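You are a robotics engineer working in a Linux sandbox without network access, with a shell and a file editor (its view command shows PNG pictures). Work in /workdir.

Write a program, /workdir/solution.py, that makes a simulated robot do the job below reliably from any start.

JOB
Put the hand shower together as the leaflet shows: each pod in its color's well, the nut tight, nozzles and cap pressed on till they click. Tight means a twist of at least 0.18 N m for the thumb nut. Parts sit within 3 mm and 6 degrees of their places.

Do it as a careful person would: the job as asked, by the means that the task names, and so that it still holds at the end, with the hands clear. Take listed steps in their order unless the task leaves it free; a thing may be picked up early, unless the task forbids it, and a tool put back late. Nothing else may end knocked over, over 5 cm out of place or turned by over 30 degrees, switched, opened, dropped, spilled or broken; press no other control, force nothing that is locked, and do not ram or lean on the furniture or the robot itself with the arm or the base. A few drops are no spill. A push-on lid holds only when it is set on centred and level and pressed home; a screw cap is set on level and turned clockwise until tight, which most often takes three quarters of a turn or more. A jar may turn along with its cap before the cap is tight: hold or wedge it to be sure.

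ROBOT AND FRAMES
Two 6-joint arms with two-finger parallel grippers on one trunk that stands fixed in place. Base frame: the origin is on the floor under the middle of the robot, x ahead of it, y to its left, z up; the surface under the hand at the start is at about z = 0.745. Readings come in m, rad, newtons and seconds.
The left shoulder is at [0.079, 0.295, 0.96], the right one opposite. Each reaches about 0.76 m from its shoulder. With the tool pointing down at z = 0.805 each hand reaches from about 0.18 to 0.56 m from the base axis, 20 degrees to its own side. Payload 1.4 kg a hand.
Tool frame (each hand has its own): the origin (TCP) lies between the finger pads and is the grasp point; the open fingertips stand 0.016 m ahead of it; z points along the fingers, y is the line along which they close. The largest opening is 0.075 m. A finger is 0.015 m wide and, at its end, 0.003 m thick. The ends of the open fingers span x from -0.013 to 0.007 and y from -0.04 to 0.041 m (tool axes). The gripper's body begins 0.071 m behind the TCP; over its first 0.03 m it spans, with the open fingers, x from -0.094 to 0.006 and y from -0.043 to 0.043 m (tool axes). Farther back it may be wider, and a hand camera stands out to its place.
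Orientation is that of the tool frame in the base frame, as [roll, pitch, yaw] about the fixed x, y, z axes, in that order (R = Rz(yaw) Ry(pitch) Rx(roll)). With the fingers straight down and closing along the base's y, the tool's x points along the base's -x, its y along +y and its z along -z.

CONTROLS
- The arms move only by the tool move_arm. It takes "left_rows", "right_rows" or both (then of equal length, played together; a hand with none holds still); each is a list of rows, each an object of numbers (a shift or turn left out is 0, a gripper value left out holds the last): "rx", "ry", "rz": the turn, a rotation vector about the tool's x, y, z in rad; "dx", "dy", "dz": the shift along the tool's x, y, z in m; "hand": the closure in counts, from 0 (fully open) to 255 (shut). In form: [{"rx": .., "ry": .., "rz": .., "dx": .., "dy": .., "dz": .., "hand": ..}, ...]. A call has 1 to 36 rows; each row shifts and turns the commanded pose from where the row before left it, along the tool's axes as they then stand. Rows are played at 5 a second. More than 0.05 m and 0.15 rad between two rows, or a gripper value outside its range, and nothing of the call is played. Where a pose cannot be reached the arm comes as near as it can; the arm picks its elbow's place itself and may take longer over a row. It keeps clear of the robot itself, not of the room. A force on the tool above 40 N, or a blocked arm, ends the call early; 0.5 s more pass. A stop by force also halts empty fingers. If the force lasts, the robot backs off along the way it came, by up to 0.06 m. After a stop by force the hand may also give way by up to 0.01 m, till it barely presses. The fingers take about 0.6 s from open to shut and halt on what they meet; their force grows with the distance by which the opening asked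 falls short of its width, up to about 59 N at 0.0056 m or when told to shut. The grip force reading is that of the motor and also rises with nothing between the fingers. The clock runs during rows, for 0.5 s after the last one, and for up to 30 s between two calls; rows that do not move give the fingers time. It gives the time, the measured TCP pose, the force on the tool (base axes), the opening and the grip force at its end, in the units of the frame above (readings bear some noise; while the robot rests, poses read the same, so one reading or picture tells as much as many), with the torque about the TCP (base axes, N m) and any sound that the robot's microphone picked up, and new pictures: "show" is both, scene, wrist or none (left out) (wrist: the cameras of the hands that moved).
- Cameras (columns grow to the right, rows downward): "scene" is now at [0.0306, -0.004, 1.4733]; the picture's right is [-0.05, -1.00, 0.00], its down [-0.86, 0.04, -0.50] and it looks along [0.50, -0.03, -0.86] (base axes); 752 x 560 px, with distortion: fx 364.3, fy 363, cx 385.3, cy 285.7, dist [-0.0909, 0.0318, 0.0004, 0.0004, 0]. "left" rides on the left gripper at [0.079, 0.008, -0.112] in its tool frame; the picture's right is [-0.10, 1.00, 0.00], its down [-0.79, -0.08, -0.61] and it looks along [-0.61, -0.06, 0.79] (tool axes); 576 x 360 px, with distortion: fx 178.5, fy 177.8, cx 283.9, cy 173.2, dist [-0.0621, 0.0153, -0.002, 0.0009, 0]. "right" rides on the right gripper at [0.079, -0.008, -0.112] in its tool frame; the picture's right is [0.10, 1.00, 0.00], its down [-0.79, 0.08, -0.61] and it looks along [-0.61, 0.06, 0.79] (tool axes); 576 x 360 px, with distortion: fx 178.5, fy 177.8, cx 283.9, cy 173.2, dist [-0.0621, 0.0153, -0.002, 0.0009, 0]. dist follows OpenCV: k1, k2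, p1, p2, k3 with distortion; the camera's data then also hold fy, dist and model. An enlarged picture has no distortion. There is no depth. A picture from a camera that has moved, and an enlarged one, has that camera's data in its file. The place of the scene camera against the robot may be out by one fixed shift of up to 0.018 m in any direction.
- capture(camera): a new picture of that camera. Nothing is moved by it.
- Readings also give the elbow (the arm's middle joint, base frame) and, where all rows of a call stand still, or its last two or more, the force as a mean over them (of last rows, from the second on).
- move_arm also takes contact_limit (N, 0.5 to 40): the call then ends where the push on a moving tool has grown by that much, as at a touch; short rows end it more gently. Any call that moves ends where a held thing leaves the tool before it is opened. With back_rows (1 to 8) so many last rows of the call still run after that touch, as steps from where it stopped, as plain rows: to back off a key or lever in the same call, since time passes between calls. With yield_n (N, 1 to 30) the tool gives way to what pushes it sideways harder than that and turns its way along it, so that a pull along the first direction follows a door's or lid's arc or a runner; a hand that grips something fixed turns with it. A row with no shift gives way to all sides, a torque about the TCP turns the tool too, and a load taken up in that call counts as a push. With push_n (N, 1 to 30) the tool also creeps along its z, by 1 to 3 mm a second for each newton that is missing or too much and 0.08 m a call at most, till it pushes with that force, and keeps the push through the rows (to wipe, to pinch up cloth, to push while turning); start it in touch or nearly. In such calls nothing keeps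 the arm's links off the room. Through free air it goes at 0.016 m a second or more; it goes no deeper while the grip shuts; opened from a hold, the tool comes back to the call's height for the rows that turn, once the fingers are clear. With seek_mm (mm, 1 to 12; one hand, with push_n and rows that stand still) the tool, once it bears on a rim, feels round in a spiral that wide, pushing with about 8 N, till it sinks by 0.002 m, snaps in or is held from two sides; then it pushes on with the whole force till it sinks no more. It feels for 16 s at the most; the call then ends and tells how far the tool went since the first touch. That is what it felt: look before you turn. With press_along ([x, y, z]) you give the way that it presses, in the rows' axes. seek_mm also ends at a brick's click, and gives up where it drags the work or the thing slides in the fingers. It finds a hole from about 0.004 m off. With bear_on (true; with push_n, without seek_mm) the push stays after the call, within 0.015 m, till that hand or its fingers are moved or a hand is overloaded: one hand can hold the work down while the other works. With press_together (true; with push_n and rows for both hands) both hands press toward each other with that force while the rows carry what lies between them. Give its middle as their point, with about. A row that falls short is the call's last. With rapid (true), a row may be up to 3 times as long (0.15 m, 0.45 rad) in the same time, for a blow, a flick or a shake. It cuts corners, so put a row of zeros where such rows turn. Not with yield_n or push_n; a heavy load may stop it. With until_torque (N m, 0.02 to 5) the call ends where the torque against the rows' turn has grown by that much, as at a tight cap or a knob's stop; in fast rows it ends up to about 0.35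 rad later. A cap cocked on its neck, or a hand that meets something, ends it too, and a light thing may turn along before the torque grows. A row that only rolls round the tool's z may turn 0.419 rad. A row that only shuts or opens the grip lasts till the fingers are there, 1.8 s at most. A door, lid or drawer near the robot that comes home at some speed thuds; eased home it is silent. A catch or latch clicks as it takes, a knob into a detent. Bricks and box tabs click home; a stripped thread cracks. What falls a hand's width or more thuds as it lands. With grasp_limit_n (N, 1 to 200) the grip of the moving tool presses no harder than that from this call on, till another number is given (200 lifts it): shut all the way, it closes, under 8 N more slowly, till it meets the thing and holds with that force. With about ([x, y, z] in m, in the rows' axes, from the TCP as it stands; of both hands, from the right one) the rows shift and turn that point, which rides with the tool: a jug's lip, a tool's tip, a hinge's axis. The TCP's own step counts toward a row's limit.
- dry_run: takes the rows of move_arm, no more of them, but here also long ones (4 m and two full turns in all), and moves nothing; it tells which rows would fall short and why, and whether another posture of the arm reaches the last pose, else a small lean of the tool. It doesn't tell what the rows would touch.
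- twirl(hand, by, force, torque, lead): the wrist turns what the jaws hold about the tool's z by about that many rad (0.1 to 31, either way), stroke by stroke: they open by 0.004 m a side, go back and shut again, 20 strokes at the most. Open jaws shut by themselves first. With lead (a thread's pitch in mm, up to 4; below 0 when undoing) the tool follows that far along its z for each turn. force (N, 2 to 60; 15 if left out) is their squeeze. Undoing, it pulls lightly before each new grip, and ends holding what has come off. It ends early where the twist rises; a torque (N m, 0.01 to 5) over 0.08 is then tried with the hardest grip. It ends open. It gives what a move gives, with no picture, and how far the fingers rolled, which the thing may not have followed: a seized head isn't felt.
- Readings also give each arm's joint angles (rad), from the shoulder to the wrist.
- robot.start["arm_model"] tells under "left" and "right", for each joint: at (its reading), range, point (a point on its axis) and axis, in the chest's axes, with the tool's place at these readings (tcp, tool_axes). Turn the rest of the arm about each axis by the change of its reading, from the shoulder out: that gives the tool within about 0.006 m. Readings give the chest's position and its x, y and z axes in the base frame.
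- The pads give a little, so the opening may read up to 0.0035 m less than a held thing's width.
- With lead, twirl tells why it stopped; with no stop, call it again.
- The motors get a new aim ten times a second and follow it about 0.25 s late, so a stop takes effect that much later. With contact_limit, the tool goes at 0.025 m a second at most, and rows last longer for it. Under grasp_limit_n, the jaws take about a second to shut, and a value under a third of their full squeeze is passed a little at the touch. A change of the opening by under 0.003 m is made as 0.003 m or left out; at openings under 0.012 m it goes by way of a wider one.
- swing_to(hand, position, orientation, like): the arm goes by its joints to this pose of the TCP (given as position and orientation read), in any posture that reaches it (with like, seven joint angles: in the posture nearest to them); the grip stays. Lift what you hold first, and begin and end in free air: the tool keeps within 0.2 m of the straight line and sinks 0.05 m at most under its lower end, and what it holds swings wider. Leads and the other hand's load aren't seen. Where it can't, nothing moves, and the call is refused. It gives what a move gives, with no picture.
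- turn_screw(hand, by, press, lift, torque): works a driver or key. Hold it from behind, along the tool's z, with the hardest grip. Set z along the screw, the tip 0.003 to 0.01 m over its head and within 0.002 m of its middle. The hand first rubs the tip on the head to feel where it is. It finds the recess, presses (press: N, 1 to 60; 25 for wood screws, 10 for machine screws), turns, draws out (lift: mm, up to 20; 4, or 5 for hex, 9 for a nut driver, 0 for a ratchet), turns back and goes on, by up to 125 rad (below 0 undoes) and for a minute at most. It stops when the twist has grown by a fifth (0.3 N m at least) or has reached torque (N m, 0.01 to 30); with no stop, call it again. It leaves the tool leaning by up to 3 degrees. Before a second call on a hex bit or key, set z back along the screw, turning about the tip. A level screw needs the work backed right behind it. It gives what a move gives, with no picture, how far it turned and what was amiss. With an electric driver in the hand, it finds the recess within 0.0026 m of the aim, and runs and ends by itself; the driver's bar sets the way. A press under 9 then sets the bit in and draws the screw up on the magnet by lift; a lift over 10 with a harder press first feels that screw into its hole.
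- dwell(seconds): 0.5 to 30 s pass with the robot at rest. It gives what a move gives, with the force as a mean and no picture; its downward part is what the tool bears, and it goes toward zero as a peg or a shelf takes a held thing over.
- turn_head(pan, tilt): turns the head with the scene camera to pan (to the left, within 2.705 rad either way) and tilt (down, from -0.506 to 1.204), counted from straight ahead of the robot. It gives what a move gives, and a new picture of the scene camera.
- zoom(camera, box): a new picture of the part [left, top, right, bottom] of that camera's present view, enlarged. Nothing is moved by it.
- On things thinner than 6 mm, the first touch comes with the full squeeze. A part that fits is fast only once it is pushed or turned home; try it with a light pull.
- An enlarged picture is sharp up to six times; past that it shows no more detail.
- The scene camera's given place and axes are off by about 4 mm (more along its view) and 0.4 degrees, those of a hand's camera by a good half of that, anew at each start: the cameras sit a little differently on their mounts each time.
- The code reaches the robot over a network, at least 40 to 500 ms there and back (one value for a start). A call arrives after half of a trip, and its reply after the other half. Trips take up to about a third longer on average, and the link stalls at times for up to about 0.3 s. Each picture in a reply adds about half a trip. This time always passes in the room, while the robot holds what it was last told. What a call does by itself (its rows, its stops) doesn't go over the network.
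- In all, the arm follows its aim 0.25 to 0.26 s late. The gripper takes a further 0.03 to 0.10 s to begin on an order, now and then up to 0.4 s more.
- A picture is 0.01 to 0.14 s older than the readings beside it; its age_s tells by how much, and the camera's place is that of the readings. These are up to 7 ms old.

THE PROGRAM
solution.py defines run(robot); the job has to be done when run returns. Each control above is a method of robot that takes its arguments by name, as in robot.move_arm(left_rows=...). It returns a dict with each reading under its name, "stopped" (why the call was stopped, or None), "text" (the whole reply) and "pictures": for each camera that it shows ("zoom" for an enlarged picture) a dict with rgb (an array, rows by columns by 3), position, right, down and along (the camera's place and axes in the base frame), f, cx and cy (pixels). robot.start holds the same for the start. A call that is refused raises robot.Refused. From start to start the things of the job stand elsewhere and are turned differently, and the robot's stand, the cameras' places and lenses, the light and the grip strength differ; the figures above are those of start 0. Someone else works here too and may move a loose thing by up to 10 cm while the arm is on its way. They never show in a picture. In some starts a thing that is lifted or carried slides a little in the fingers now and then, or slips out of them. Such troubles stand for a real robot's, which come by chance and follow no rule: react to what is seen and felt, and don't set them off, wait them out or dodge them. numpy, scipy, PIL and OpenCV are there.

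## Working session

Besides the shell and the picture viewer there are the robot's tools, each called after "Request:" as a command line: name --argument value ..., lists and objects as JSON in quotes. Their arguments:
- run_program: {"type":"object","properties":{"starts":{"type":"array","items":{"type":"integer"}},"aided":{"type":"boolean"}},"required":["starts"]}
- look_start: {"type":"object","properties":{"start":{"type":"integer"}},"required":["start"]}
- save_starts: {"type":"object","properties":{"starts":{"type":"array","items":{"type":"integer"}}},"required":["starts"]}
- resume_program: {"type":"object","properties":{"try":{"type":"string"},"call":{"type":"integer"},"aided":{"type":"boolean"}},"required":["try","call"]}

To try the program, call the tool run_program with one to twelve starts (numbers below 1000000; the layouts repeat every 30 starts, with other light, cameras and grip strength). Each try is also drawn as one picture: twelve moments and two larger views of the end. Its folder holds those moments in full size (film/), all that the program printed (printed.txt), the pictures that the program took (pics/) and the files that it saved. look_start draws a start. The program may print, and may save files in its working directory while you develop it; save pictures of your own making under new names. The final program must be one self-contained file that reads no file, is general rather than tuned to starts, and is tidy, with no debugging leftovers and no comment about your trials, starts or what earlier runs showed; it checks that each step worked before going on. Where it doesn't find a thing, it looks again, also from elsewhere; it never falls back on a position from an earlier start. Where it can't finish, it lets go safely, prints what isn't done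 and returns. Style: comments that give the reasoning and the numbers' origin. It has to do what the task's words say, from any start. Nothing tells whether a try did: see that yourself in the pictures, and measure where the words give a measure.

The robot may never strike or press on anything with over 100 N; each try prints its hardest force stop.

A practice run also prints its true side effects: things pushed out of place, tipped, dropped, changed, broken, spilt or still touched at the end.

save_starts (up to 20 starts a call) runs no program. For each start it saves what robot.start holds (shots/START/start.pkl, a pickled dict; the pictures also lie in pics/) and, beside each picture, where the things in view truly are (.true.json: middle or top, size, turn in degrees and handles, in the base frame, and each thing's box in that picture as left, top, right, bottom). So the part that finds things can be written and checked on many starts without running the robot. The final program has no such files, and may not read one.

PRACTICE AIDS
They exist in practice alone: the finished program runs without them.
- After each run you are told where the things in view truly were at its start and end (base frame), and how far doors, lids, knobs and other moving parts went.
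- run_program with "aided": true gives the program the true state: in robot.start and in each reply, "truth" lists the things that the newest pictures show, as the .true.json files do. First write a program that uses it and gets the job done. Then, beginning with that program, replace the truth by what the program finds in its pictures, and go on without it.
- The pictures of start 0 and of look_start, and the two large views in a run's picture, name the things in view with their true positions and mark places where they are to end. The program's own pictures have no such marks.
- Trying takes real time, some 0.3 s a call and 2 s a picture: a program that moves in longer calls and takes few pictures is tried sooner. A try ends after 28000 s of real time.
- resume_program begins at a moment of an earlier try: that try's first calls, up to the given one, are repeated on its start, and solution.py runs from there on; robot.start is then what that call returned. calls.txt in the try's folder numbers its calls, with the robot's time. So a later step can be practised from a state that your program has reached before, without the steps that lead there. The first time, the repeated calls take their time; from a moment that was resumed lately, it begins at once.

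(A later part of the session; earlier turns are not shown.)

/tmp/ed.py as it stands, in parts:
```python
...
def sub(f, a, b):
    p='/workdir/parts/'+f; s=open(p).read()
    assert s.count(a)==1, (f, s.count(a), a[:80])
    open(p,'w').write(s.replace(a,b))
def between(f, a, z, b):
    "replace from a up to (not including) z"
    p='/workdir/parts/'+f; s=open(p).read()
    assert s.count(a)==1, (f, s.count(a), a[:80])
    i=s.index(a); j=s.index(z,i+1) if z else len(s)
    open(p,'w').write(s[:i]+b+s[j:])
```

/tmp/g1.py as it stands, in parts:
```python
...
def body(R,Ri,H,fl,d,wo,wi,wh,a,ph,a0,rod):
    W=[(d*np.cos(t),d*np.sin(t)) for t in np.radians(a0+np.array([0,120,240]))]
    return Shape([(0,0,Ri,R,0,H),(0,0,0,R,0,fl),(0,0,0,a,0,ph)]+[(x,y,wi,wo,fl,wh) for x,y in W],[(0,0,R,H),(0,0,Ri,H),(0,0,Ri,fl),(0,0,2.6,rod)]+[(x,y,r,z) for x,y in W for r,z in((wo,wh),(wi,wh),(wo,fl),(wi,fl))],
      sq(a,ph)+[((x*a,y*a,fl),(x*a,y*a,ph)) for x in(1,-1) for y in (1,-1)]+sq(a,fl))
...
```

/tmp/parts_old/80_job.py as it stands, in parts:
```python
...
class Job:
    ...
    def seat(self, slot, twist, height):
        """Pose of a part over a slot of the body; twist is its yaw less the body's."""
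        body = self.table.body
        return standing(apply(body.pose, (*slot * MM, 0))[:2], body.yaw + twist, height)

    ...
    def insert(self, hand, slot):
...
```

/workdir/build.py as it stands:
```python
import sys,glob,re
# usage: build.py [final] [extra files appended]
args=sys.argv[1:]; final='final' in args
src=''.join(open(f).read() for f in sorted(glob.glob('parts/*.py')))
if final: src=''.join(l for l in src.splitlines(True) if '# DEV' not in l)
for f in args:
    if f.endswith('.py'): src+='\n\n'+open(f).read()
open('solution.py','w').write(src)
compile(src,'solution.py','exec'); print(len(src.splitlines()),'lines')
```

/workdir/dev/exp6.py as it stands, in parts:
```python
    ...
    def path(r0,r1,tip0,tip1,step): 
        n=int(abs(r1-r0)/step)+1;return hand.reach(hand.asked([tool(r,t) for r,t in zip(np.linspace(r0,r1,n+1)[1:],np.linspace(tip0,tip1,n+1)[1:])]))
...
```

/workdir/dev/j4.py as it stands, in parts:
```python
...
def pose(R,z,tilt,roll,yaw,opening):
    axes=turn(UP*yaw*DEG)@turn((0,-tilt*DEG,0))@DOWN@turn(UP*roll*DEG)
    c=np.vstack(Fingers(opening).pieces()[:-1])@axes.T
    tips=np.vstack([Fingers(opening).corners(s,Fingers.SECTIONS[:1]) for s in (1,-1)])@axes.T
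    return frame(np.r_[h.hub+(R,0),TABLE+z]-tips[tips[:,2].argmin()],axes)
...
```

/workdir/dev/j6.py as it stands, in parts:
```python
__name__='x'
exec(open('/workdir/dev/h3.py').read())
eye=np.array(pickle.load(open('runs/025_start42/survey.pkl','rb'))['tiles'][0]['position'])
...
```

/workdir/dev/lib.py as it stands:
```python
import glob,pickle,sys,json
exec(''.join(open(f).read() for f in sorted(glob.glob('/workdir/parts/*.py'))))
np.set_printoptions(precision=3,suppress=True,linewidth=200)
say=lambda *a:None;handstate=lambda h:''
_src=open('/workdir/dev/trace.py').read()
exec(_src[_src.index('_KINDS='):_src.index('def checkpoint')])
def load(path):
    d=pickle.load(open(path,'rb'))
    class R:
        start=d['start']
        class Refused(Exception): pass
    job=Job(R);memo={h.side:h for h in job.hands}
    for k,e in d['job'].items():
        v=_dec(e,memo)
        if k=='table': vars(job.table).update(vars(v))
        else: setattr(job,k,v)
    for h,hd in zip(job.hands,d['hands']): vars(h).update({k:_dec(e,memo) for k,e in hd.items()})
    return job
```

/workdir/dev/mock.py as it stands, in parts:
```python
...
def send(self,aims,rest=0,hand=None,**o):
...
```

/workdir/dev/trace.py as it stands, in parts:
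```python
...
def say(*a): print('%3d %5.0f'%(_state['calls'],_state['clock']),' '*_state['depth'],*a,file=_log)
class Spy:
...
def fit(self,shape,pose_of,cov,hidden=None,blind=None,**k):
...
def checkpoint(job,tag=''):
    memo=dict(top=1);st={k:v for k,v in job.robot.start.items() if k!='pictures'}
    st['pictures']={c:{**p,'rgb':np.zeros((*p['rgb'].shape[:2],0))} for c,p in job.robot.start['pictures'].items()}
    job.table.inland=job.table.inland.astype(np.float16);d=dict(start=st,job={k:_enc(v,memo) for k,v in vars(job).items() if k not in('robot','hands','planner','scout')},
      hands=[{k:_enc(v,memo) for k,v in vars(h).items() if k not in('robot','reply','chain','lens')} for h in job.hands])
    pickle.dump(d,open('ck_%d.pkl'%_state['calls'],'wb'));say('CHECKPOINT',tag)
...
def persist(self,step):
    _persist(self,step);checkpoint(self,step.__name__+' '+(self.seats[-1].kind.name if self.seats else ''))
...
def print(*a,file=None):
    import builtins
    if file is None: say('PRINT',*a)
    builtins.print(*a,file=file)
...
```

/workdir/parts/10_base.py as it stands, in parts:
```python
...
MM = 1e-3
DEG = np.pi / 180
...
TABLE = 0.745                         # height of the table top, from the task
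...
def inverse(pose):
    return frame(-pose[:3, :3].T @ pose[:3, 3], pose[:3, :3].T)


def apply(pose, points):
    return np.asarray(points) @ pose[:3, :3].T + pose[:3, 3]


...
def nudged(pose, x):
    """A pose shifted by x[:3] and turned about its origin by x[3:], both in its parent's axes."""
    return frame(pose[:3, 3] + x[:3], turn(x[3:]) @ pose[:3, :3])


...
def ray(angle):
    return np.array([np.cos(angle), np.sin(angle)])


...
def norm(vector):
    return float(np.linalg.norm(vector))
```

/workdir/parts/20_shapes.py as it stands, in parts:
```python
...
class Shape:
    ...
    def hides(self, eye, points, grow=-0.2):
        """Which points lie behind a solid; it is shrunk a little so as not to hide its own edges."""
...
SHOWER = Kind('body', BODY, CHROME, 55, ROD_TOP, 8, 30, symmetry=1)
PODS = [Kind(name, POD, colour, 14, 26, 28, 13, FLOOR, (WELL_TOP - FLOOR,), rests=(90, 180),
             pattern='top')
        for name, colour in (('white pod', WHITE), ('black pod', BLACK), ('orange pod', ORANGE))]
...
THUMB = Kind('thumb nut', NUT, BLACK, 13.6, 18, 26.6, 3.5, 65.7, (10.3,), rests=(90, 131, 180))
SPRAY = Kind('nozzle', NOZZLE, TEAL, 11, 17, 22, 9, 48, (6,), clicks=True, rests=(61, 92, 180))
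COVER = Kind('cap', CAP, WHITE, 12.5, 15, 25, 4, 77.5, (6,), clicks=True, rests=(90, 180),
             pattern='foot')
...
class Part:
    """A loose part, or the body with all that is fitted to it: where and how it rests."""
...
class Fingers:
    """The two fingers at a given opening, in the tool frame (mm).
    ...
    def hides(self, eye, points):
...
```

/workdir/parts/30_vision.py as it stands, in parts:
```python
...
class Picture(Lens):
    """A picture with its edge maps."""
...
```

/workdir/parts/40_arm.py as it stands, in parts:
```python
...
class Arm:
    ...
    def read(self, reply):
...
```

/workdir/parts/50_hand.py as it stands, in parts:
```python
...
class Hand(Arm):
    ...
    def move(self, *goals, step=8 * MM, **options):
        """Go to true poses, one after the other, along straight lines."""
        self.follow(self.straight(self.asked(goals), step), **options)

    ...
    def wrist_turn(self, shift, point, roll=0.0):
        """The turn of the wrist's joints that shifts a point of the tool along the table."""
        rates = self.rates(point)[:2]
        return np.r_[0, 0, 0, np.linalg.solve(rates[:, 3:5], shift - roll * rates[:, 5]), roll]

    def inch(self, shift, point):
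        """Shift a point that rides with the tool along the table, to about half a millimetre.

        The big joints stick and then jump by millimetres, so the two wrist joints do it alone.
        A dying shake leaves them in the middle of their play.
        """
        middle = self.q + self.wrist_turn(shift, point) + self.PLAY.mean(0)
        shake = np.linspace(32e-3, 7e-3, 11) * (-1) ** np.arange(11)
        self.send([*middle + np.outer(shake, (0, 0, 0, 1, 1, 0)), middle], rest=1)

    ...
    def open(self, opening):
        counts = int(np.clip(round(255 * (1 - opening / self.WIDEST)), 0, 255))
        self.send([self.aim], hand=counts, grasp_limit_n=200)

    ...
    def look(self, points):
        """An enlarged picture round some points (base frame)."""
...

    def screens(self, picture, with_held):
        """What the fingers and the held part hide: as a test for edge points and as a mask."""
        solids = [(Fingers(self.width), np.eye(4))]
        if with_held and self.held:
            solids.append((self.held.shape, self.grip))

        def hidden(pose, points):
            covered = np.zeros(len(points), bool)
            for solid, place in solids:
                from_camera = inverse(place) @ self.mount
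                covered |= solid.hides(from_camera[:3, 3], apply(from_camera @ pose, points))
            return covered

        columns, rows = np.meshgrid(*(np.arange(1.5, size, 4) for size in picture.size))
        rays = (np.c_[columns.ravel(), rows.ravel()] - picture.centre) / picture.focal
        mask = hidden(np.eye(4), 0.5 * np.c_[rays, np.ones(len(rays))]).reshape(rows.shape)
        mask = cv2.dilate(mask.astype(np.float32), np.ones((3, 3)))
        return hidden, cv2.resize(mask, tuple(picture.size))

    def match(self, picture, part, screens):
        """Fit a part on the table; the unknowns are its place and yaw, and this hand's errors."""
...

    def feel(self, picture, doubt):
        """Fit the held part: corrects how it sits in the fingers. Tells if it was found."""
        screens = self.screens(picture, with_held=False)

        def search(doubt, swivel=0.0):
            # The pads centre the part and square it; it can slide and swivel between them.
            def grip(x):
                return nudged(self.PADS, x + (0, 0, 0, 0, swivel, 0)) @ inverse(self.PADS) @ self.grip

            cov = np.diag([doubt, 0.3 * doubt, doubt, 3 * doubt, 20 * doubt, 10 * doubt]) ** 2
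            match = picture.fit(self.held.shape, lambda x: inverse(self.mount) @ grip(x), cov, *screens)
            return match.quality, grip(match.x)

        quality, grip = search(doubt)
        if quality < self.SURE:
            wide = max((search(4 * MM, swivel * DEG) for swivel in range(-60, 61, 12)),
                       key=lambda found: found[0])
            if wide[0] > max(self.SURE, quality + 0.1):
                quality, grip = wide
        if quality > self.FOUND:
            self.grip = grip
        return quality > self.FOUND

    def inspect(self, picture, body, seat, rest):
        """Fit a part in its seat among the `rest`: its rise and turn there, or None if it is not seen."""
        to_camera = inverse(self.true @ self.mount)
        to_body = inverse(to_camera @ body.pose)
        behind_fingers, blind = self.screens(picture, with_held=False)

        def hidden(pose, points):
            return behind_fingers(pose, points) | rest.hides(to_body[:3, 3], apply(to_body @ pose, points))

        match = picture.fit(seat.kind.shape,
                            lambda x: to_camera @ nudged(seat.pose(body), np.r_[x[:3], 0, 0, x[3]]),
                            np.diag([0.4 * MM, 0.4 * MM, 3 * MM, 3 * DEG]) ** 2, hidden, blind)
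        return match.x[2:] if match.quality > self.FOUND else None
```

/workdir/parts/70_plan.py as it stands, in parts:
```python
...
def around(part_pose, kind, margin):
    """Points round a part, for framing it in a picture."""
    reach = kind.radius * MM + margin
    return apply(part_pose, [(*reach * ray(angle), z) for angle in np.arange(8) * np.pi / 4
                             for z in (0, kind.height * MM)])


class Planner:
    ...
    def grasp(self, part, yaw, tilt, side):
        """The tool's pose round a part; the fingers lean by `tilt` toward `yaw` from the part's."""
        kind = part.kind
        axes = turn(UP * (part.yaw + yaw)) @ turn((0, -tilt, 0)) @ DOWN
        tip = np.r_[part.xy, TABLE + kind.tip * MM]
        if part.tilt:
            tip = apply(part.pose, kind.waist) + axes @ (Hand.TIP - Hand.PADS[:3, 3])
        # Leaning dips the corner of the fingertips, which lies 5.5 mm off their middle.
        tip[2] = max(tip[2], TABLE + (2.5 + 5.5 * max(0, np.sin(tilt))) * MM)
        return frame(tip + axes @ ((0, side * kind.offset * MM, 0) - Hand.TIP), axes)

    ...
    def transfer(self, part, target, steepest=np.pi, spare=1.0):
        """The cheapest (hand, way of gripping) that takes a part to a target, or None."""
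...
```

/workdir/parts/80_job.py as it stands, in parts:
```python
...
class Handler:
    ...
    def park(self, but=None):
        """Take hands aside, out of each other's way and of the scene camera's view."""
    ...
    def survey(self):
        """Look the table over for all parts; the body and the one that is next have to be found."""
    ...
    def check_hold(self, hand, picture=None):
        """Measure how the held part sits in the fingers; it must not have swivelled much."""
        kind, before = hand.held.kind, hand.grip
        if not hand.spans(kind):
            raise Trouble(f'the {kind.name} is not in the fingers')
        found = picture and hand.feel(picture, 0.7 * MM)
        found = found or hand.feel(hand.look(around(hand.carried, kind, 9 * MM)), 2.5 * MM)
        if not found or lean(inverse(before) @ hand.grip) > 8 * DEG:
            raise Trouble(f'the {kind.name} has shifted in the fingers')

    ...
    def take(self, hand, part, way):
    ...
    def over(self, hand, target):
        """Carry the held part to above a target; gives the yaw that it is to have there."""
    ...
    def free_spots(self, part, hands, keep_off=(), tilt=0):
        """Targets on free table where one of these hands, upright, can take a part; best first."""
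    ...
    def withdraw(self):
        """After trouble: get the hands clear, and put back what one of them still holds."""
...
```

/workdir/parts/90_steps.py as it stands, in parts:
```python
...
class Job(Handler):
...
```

```bash
cd /workdir && for n in 164 167 192 172 173; do echo == $n; grep -E "STOPPED|PRINT|find |take |drag |put |assemble$|TEXT" runs/034_start$n/log.txt | grep -B3 -A5 -E "STOPPED|PRINT (Tr|Seen)" | cut -c1-230; done
```

```text
== 164
115   230   take left orange pod@[377.3  90.2] (-0.5904,0,1)
143   293  assemble
143   293   take left spacer ring@[542.6  73.2] (1.389,0,1)
151   315     STOPPED stopped in row 6 (left hand): the held thing left the tool; the commanded pose is now the measured one
151   315     TEXT move_arm ['stopped in row 6 (left hand): the held thing left the tool; the commanded pose is now the measured one'] []
152   316   !! take Stopped('stopped in row 6 (left hand): the held thing left the tool; the commanded pose is now the measured one')
152   316  PRINT Trouble: stopped in row 6 (left hand): the held thing left the tool; the commanded pose is now the measured one.
163   329   find  11 spreader plate@[581.3 257.4] spacer ring@[540.6  74.0] rotor@[ 380.9 -124.6] body@[316.5 -18.5] face plate@[ 541.6 -394.8] thumb nut@[ 342.3 -430.9] cap@[ 342.3 -500.0] nozzle@[ 398.4 -430.6] nozzle@[ 395.9 -2
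163   329  assemble
163   329   take left spacer ring@[540.6  74.0] (-2.017,0,-1)
195   404  assemble
195   404    take left spreader plate@[581.3 257.4] (-0.08416,0.8029,1)
--
244   503   take right rotor@[ 380.9 -124.6] (0.4619,0,1)
269   548  assemble
269   548   take right face plate@[ 541.6 -394.8] (0.4816,0,1)
277   567     STOPPED stopped in row 6 (right hand): the held thing left the tool; the commanded pose is now the measured one
277   567     TEXT move_arm ['stopped in row 6 (right hand): the held thing left the tool; the commanded pose is now the measured one'] []
278   568   !! take Stopped('stopped in row 6 (right hand): the held thing left the tool; the commanded pose is now the measured one')
278   568  PRINT Trouble: stopped in row 6 (right hand): the held thing left the tool; the commanded pose is now the measured one.
289   581   find  8 body@[316.2 -18.9] face plate@[ 544.4 -395.6] thumb nut@[ 342.3 -430.9] cap@[ 342.3 -500.0] nozzle@[ 398.4 -430.6] nozzle@[ 395.9 -226.2] nozzle@[ 404.7 -276.2] nozzle@[ 377.9 -349.0]
289   581  assemble
289   581   take right face plate@[ 544.4 -395.6] (-2.633,0,1)
324   654  assemble
324   654   take right thumb nut@[ 342.3 -430.9] (-0.4494,0,1)
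== 167
111   225   take left orange pod@[437.5 392.9] (0.2318,0,1)
136   275  assemble
136   275   take left spacer ring@[594.0 201.6] (-1.766,0,-1)
148   302    STOPPED stopped in row 5 (left hand): the held thing left the tool; the commanded pose is now the measured one
148   302    TEXT move_arm ['stopped in row 5 (left hand): the held thing left the tool; the commanded pose is now the measured one'] []
149   304  PRINT Trouble: stopped in row 5 (left hand): the held thing left the tool; the commanded pose is now the measured one.
159   314   find  11 spreader plate@[537.3 360.7] spacer ring@[593.2 191.5] rotor@[313.9 -48.8] face plate@[ 394.4 -458.9] body@[311.6  42.9] cap@[ 357.8 -174.2] thumb nut@[ 498.0 -407.3] nozzle@[332.6 218.6] nozzle@[476.9 165.3] 
159   314  assemble
159   314   take left spacer ring@[593.2 191.5] (1.37,0,1)
188   385  assemble
188   385   take left spreader plate@[537.3 360.7] (1.172,0,1)
== 192
146   263   take left orange pod@[434.9 154.0] (-0.3613,0,1)
169   299  assemble
169   299   take left spacer ring@[567.3 223.3] (-1.191,0,-1)
178   319    STOPPED stopped in row 6 (left hand): the held thing left the tool; the commanded pose is now the measured one
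178   319    TEXT move_arm ['heard: thud', 'stopped in row 6 (left hand): the held thing left the tool; the commanded pose is now the measured one'] []
179   320  PRINT Trouble: stopped in row 6 (left hand): the held thing left the tool; the commanded pose is now the measured one.
189   329   find  11 spreader plate@[791.8 326.8] spacer ring@[553.1 238.6] rotor@[418.7 294.6] body@[403.2 -23.3] face plate@[ 625.7 -369.8] cap@[ 589.8 -240.3] thumb nut@[ 525.9 -207.5] nozzle@[422.0  93.1] nozzle@[ 393.2 -293.5
189   329  assemble
189   329   take left spacer ring@[553.1 238.6] (-1.427,0,-1)
216   388  assemble
216   388    drag spreader plate@[791.8 326.8]
--
307   564    take right face plate@[ 625.7 -369.8] (-1.282,0.4189,1)
319   592    put right T[ 470.0 -395.0]/0
327   602   take right face plate@[ 468.3 -391.9] (-1.29,0,1)
334   612     STOPPED stopped in row 5 (right hand): the held thing left the tool; the commanded pose is now the measured one
334   612     TEXT move_arm ['stopped in row 5 (right hand): the held thing left the tool; the commanded pose is now the measured one'] []
335   613   !! take Stopped('stopped in row 5 (right hand): the held thing left the tool; the commanded pose is now the measured one')
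335   613  PRINT Trouble: stopped in row 5 (right hand): the held thing left the tool; the commanded pose is now the measured one.
346   622   find  8 body@[403.2 -24.1] face plate@[ 464.6 -398.8] cap@[ 589.8 -240.3] thumb nut@[ 525.9 -207.5] nozzle@[422.0  93.1] nozzle@[ 393.2 -293.5] nozzle@[ 470.6 -276.5] nozzle@[741.8 -43.0]
346   622  assemble
346   622   take right face plate@[ 464.6 -398.8] (-0.8785,0,1)
373   671  assemble
373   671   take right thumb nut@[ 525.9 -207.5] (-0.8514,0,1)
== 172
154   342    put left T[500.0 -65.0]/0
162   355   take right spacer ring@[501.0 -66.8] (-0.2951,0,-1)
168   375   !! take Trouble('the spacer ring is not where it was')
168   375  PRINT Trouble: the spacer ring is not where it was.
179   389   find  11 spreader plate@[585.7 294.3] spacer ring@[525.6   3.0] rotor@[393.4 249.4] body@[350.3 -19.1] face plate@[ 626.4 -373.3] cap@[ 406.4 -131.7] thumb nut@[ 524.9 -319.9] nozzle@[ 446.0 -219.3] nozzle@[ 394.5 -302
179   389  assemble
179   389   take left spacer ring@[525.6   3.0] (1.002,0,1)
203   450  assemble
203   450   take left spreader plate@[585.7 294.3] (1.814,0,1)
== 173
398   797  assemble
398   797   take left nozzle@[342.1 160.0] (-0.438,0,1)
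403   813   !! take Trouble('the nozzle is not where it was')
403   813  PRINT Trouble: the nozzle is not where it was.
414   826   find  5 body@[301.1  36.6] cap@[572.3 -48.8] nozzle@[ 334.2 -309.7] nozzle@[397.1  82.2] nozzle@[ 341.4 -219.1]
414   826  assemble
414   826   take left nozzle@[397.1  82.2] (-0.5563,0,1)
434   870     TEXT move_arm ['heard: snap'] []
438   874  assemble
```

```bash
cd /workdir && cat > /tmp/e.py <<'EOF'
import sys,os
sys.path.insert(0,'/workdir/dev'); from ed import *
B,S,V,O,A,H,T,P,J,X=sorted(os.listdir('parts'))
sub(P,'''        tip = np.r_[part.xy, TABLE + kind.tip * MM]
''','''        # A leaning finger's far edge stands nearly upright, so its tip has to pass the part's axis.
        tip = np.r_[part.xy + 5 * MM * np.sin(tilt) * ray(part.yaw + yaw), TABLE + kind.tip * MM]
''')
sub(H,'''        The big joints stick and then jump by millimetres, so the two wrist joints do it alone.
        A dying shake leaves them in the middle of their play.
        """
        middle = self.q + self.wrist_turn(shift, point) + self.PLAY.mean(0)
''','''        The big joints stick and then jump by millimetres, so they keep their aims and the two
        wrist joints do it alone. A dying shake leaves those in the middle of their play.
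        """
        middle = np.r_[self.aim[:3], (self.q + self.wrist_turn(shift, point) + self.PLAY.mean(0))[3:]]
''')
between(H,'    def screens(self','        columns, rows = np.meshgrid','''    def screens(self, picture, with_held, scenery=None):
        """What the fingers and the held part hide: as a test for edge points and as a mask.

        The test also takes in the `scenery`, a part on the table.
        """
        solids = [(Fingers(self.width), np.eye(4))]
        if with_held and self.held:
            solids.append((self.held.shape, self.grip))

        def hidden(pose, points):
            covered = np.zeros(len(points), bool)
            for solid, place in solids:
                from_camera = inverse(place) @ self.mount
                covered |= solid.hides(from_camera[:3, 3], apply(from_camera @ pose, points))
            return covered

''')
sub(H,'''        mask = cv2.dilate(mask.astype(np.float32), np.ones((3, 3)))
''','''        mask = cv2.dilate(mask.astype(np.float32), np.ones((3, 3)))
        if scenery:
            solids.append((scenery.shape, inverse(self.true) @ scenery.pose))
''')
sub(H,'''    def feel(self, picture, doubt):
        """Fit the held part: corrects how it sits in the fingers. Tells if it was found."""
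        screens = self.screens(picture, with_held=False)
''','''    def feel(self, picture, doubt, scenery=None):
        """Fit the held part: corrects how it sits in the fingers. Tells if it was found."""
        screens = self.screens(picture, with_held=False, scenery=scenery)
''')
between(H,'''        to_camera = inverse(self.true @ self.mount)
        to_body''','        return match.x[2:] if','''        to_camera = inverse(self.true @ self.mount)
        screens = self.screens(picture, with_held=False, scenery=Part(SHOWER, body.xy, body.yaw, shape=rest))
        match = picture.fit(seat.kind.shape,
                            lambda x: to_camera @ nudged(seat.pose(body), np.r_[x[:3], 0, 0, x[3]]),
                            np.diag([0.4 * MM, 0.4 * MM, 3 * MM, 3 * DEG]) ** 2, *screens)
''')
sub(J,'''        found = picture and hand.feel(picture, 0.7 * MM)
        found = found or hand.feel(hand.look(around(hand.carried, kind, 9 * MM)), 2.5 * MM)
''','''        scenery = self.table.body if picture else None
        found = picture and hand.feel(picture, 0.7 * MM, scenery)
        found = found or hand.feel(hand.look(around(hand.carried, kind, 9 * MM)), 2.5 * MM, scenery)
''')
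EOF
cat dev/ed.py; python3 /tmp/e.py; sed -n '/def screens/,/def match/p;/def inspect/,$p' parts/50_hand.py; cat dev/e26.py dev/e25.py
```

```text
import sys
def sub(f, a, b):
    p='/workdir/parts/'+f; s=open(p).read()
    assert s.count(a)==1, (f, s.count(a), a[:80])
    open(p,'w').write(s.replace(a,b))
def between(f, a, z, b):
    "replace from a up to (not including) z"
    p='/workdir/parts/'+f; s=open(p).read()
    assert s.count(a)==1, (f, s.count(a), a[:80])
    i=s.index(a); j=s.index(z,i+1) if z else len(s)
    open(p,'w').write(s[:i]+b+s[j:])
    def screens(self, picture, with_held, scenery=None):
        """What the fingers and the held part hide: as a test for edge points and as a mask.

        The test also takes in the `scenery`, a part on the table.
        """
        solids = [(Fingers(self.width), np.eye(4))]
        if with_held and self.held:
            solids.append((self.held.shape, self.grip))

        def hidden(pose, points):
            covered = np.zeros(len(points), bool)
            for solid, place in solids:
                from_camera = inverse(place) @ self.mount
                covered |= solid.hides(from_camera[:3, 3], apply(from_camera @ pose, points))
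            return covered

        columns, rows = np.meshgrid(*(np.arange(1.5, size, 4) for size in picture.size))
        rays = (np.c_[columns.ravel(), rows.ravel()] - picture.centre) / picture.focal
        mask = hidden(np.eye(4), 0.5 * np.c_[rays, np.ones(len(rays))]).reshape(rows.shape)
        mask = cv2.dilate(mask.astype(np.float32), np.ones((3, 3)))
        if scenery:
            solids.append((scenery.shape, inverse(self.true) @ scenery.pose))
        return hidden, cv2.resize(mask, tuple(picture.size))

    def match(self, picture, part, screens):
    def inspect(self, picture, body, seat, rest):
        """Fit a part in its seat among the `rest`: its rise and turn there, or None if it is not seen."""
        to_camera = inverse(self.true @ self.mount)
        screens = self.screens(picture, with_held=False, scenery=Part(SHOWER, body.xy, body.yaw, shape=rest))
        match = picture.fit(seat.kind.shape,
                            lambda x: to_camera @ nudged(seat.pose(body), np.r_[x[:3], 0, 0, x[3]]),
                            np.diag([0.4 * MM, 0.4 * MM, 3 * MM, 3 * DEG]) ** 2, *screens)
        return match.x[2:] if match.quality > self.FOUND else None
import glob
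def run(robot):
    c=np.array(robot.start['arm_model']['left']['tcp']) if 0 else None
    truth=robot.turn_head(pan=0.0,tilt=0.95)['truth']
    for d in glob.glob('/workdir/runs/025_start*'):
        t0=pickle.load(open(d+'/survey.pkl','rb'))['truth']
        if norm(np.array(t0[0]['centre'])-truth[0]['centre'])<0.003: break
    job=restore(robot,max(glob.glob(d+'/ck_*.pkl'),key=lambda f:int(f.split('_')[-1][:-4])));T=job.table
    job.persist(job.survey)
    K={'white':PODS[0],'black':PODS[1],'orange':PODS[2],'nozzle':SPRAY,'nut':THUMB,'cap':COVER}
    for t in truth:
        if t['tilt']:
            k=[k for w,k in K.items() if w in t['name']][0];at=[Part(k,t['centre'][:2])]
            def step():
                at[0]=p=min((p for p in T.loose if p.kind is k),key=lambda p:norm(p.xy-at[0].xy));job.ferry(p,job.hands)
            print('RIGHT',t['name'],t['tilt'])
            try: job.persist(step)
            except Hopeless: print('hopeless');job.withdraw()
    job.park();print([(t['name'],t['tilt']) for t in job.robot.turn_head(pan=0.0,tilt=0.95)['truth'] if t['tilt']])
def run(robot):
    spy=Spy(robot);job=Job(spy);T=job.table
    job.persist(job.survey);job.persist(job.place_body)
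    def guard(f):
        try: f()
        except (Trouble,robot.Refused) as e:
            print('T',e)
            try: job.withdraw();job.survey()
            except Trouble as e: print('TT',e)
    for k in range(2):
        p=max(T.loose,key=lambda p:min(norm(p.xy-h.hub) for h in job.hands))
        print('far',p.kind.name,min(norm(p.xy-h.hub) for h in job.hands))
        guard(lambda:job.ferry(p,job.hands))
    checkpoint(job,'ferried')
    done=[]
    def drop(p,h,tilt):
        for tg in job.free_spots(p,job.hands):
            ch=job.planner.transfer(p,tg)
            if ch: break
        hand=ch[0];job.take(hand,p,ch[1])
        tg.over=h
        job.over(hand,tg)
        here=hand.true
        if tilt:
            hand.move(nudged(here,np.r_[0,0,0,here[:3,1]*-tilt*DEG]))
        n=int(np.clip(round(255*(1-(hand.width+0.008)/0.075)),0,255))
        hand.send([hand.aim],hand=n,rest=4,grasp_limit_n=200);hand.held=None;p.xy=tg.xy
        r=spy.capture(camera=hand.side)
        print('dropped',p.kind.name,h,tilt,tg.xy*1e3,[(t['name'],np.array(t['centre'])*1e3) for t in r['truth'] if norm(np.array(t['centre'][:2])-tg.xy)<0.06])
    near=lambda k,i=0:sorted([p for p in T.loose if p.kind is k],key=lambda p:min(norm(p.xy-h.hub) for h in job.hands))[i]
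    for p,h,t in [(near(PODS[0]),.045,0),(near(PODS[1]),.095,0),(near(PODS[2]),.095,30),(near(SPRAY,0),.045,0),(near(SPRAY,1),.095,0),(near(SPRAY,2),.095,30),(near(THUMB),.095,30),(near(COVER),.095,30)]:
        guard(lambda:drop(p,h,t))
    job.park()
    reply=spy.turn_head(pan=0.0,tilt=0.95);truth=reply['truth']
    tiles=[];z=spy.zoom
    class Rec:
        def __getattr__(s,n): return getattr(spy,n)
        def zoom(s,**k):
            r=spy.zoom(**k);tiles.append(r['pictures']['zoom']);return r
    job.robot=Rec();job.overview('scene',Lens(reply['pictures']['scene']));job.robot=spy
    pickle.dump(dict(tiles=tiles,truth=truth),open('survey.pkl','wb'))
    checkpoint(job,'dropped')
```

```bash
cd /workdir && cat > dev/l2.py <<'EOF'
exec(open('/workdir/dev/lib.py').read())
import re,collections
KN={k.name:k for k in _KINDS}
res=collections.defaultdict(list)
def pic(d):
    return Picture(dict(rgb=d['rgb'],position=(0,0,0),right=(1,0,0),down=(0,1,0),along=(0,0,1),f=d['f'][0],fy=d['f'][1],cx=d['c'][0],cy=d['c'][1]))
_fit=Picture.fit;last=[]
def fit(s,*a,**k): m=_fit(s,*a,**k);last.append(m);return m
Picture.fit=fit
for run in sys.argv[1:]:
    cks=sorted((int(re.findall(r'ck_(\d+)',c)[0]),c) for c in glob.glob(run+'/ck_*.pkl'));jobs={}
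    L=open(run+'/log.txt').read().splitlines();body=None
    for i,l in enumerate(L):
        m=re.search(r'measure body .* at \[\s*(\S+)\s+(\S+)\] (\S+)',l)
        if m: body=np.array(m.groups(),float)
        if ' feel ' in l and any('gauge' in x for x in L[i+1:i+3]):
            n=int(l.split()[0]);d=pickle.load(open(run+'/fit/%03d.pkl'%n,'rb'));r=d['rec'][0];hs=r['hand']
            c=max(c for c in cks if c[0]<=n)[1]
            if c not in jobs: jobs[c]=load(c)
            job=jobs[c];h=job.hands[hs['side']=='right'];h.error=np.zeros(6);h.pose=hs['true'];h.mount=hs['mount'];h.width=hs['width'];h.held=Part(KN[hs['held']],(0,0))
            b=Part(SHOWER,body[:2]*MM,body[2]*DEG,shape=job.table.body.shape);P=pic(d);out=[]
            for sc in (None,b):
                h.grip=hs['grip'];last.clear();h.feel(P,0.7*MM,sc);out.append((last[0].quality,h.grip[:3,3]*1e3))
            res[hs['held']].append((out[0][0],out[1][0],norm(out[0][1]-out[1][1])))
            if min(out[0][0],out[1][0])<0.4 or norm(out[0][1]-out[1][1])>0.5: print(run[-3:],n,hs['held'],'%.2f %.2f'%(out[0][0],out[1][0]),out[0][1],out[1][1],flush=True)
for k,v in res.items(): v=np.array(v);print(k,len(v),v.mean(0),v.min(0)[:2],v.max(0)[2])
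EOF
(./py dev/l2.py runs/034_start{178,164,167,170} > /tmp/a.txt 2>&1 & ./py dev/l2.py runs/034_start{190,185,186,188} > /tmp/b.txt 2>&1; wait); cat /tmp/a.txt /tmp/b.txt
```

```text
178 70 white pod 0.64 0.77 [ 0.355  0.061 27.27 ] [-0.033  0.01  27.598]
178 93 black pod 0.27 0.44 [ 5.554 -0.07  29.322] [ 5.559 -0.097 29.254]
178 94 black pod 0.24 0.41 [ 5.554 -0.07  29.322] [ 5.506 -0.041 29.335]
164 528 nozzle 0.36 0.36 [ 4.073  0.43  26.104] [ 4.073  0.43  26.104]
170 130 white pod 0.49 0.65 [ 0.676 -0.009 28.725] [ 0.185 -0.014 29.081]
170 195 orange pod 0.69 0.82 [ 2.636 -0.058 27.596] [ 1.945 -0.013 28.148]
white pod 20 [0.614 0.718 0.093] [0.492 0.61 ] 0.6062303186771946
black pod 24 [0.629 0.693 0.082] [0.242 0.408] 0.4482356352859535
orange pod 19 [0.635 0.764 0.102] [0.419 0.575] 0.8856513340324217
spacer ring 21 [0.587 0.604 0.012] [0.541 0.574] 0.08565478259810437
spreader plate 19 [0.818 0.829 0.003] [0.779 0.796] 0.03508962232943676
rotor 16 [0.639 0.671 0.03 ] [0.558 0.6  ] 0.38236108981102496
face plate 21 [0.715 0.716 0.005] [0.662 0.662] 0.09737412435737619
thumb nut 21 [0.574 0.574 0.   ] [0.487 0.487] 0.0
nozzle 54 [0.641 0.641 0.   ] [0.355 0.355] 0.0
cap 15 [0.818 0.818 0.   ] [0.667 0.667] 0.003501433359727572
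190 90 black pod 0.24 0.44 [ 5.765 -0.249 28.94 ] [ 5.882 -0.254 28.891]
190 91 black pod 0.26 0.45 [ 5.765 -0.249 28.94 ] [ 5.88  -0.254 28.941]
190 129 black pod 0.30 0.54 [ 4.476 -0.19  28.096] [ 4.479 -0.212 28.086]
190 161 orange pod 0.38 0.60 [ 0.371  0.322 28.283] [ 0.411  0.314 28.256]
186 68 white pod 0.43 0.73 [ 6.15   0.001 27.27 ] [ 5.489 -0.025 28.007]
186 70 white pod 0.34 0.69 [ 6.108 -0.074 27.361] [ 6.179 -0.032 27.282]
188 144 orange pod 0.37 0.52 [ 2.289  0.107 29.976] [ 1.885  0.131 30.213]
white pod 19 [0.623 0.764 0.096] [0.339 0.645] 0.9897504114783908
black pod 28 [0.598 0.68  0.061] [0.24 0.44] 0.47867808192901334
orange pod 21 [0.571 0.695 0.082] [0.373 0.518] 0.4695055367973267
spacer ring 21 [0.6   0.621 0.027] [0.524 0.558] 0.4711171530329968
spreader plate 23 [0.778 0.786 0.003] [0.725 0.725] 0.028128406629906504
rotor 23 [0.625 0.65  0.004] [0.564 0.609] 0.030916829141890013
face plate 28 [0.709 0.711 0.007] [0.664 0.664] 0.10288983742179138
thumb nut 20 [0.518 0.518 0.   ] [0.465 0.465] 0.0
nozzle 93 [0.597 0.597 0.   ] [0.451 0.451] 0.0
cap 18 [0.777 0.777 0.   ] [0.696 0.696] 0.0029194951617550154
```

```bash
cd /workdir && cat > dev/e40.py <<'EOF'
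def run(robot):
    spy=Spy(robot);job=Job(spy);T=job.table
    job.persist(job.survey);job.persist(job.register);job.persist(job.place_body)
    def guard(f):
        try: f()
        except (Trouble,Tipped,robot.Refused) as e:
            print('T',e)
            try: job.withdraw();job.survey()
            except (Trouble,Tipped) as e: print('TT',e)
    def drop(k,h,tilt):
        p=min([p for p in T.loose if p.kind is k],key=lambda p:min(norm(p.xy-h.hub) for h in job.hands))
        if min(norm(p.xy-h.hub) for h in job.hands)>0.56 or p.tilt: return
        for tg in job.free_spots(p,job.hands):
            ch=job.planner.transfer(p,tg)
            if ch: break
        hand=ch[0];job.take(hand,p,ch[1])
        tg.over=h
        job.over(hand,tg)
        here=hand.true
        if tilt:
            hand.move(nudged(here,np.r_[0,0,0,here[:3,1]*-tilt*DEG]))
        n=int(np.clip(round(255*(1-(hand.width+0.008)/0.075)),0,255))
        hand.send([hand.aim],hand=n,rest=4,grasp_limit_n=200);hand.held=None;p.xy=tg.xy
    for k,h,t in [(PODS[0],.06,0),(PODS[1],.095,0),(PODS[2],.07,30),(SPRAY,.095,30),(THUMB,.08,30),(COVER,.08,30)]:
        guard(lambda:drop(k,h,t))
    job.park()
    truth=spy.turn_head(pan=0.0,tilt=0.95)['truth']
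    print('tipped',[(t['name'],t['tilt'],np.round(t['centre'][:2],3).tolist()) for t in truth if t['tilt']>3])
    checkpoint(job,'dropped')
    try:
        job.persist(job.survey)
        while job.todo:
            job.persist(job.assemble)
            if job.seats[-1].kind is THUMB: job.persist(job.tighten)
        job.park();print('DONE')
    except Hopeless: print('hopeless',job.todo[0].name)
    except Exception: say(traceback.format_exc()[-900:]);raise
EOF
python3 build.py dev/trace.py dev/e40.py
```

```text
2243 lines
```

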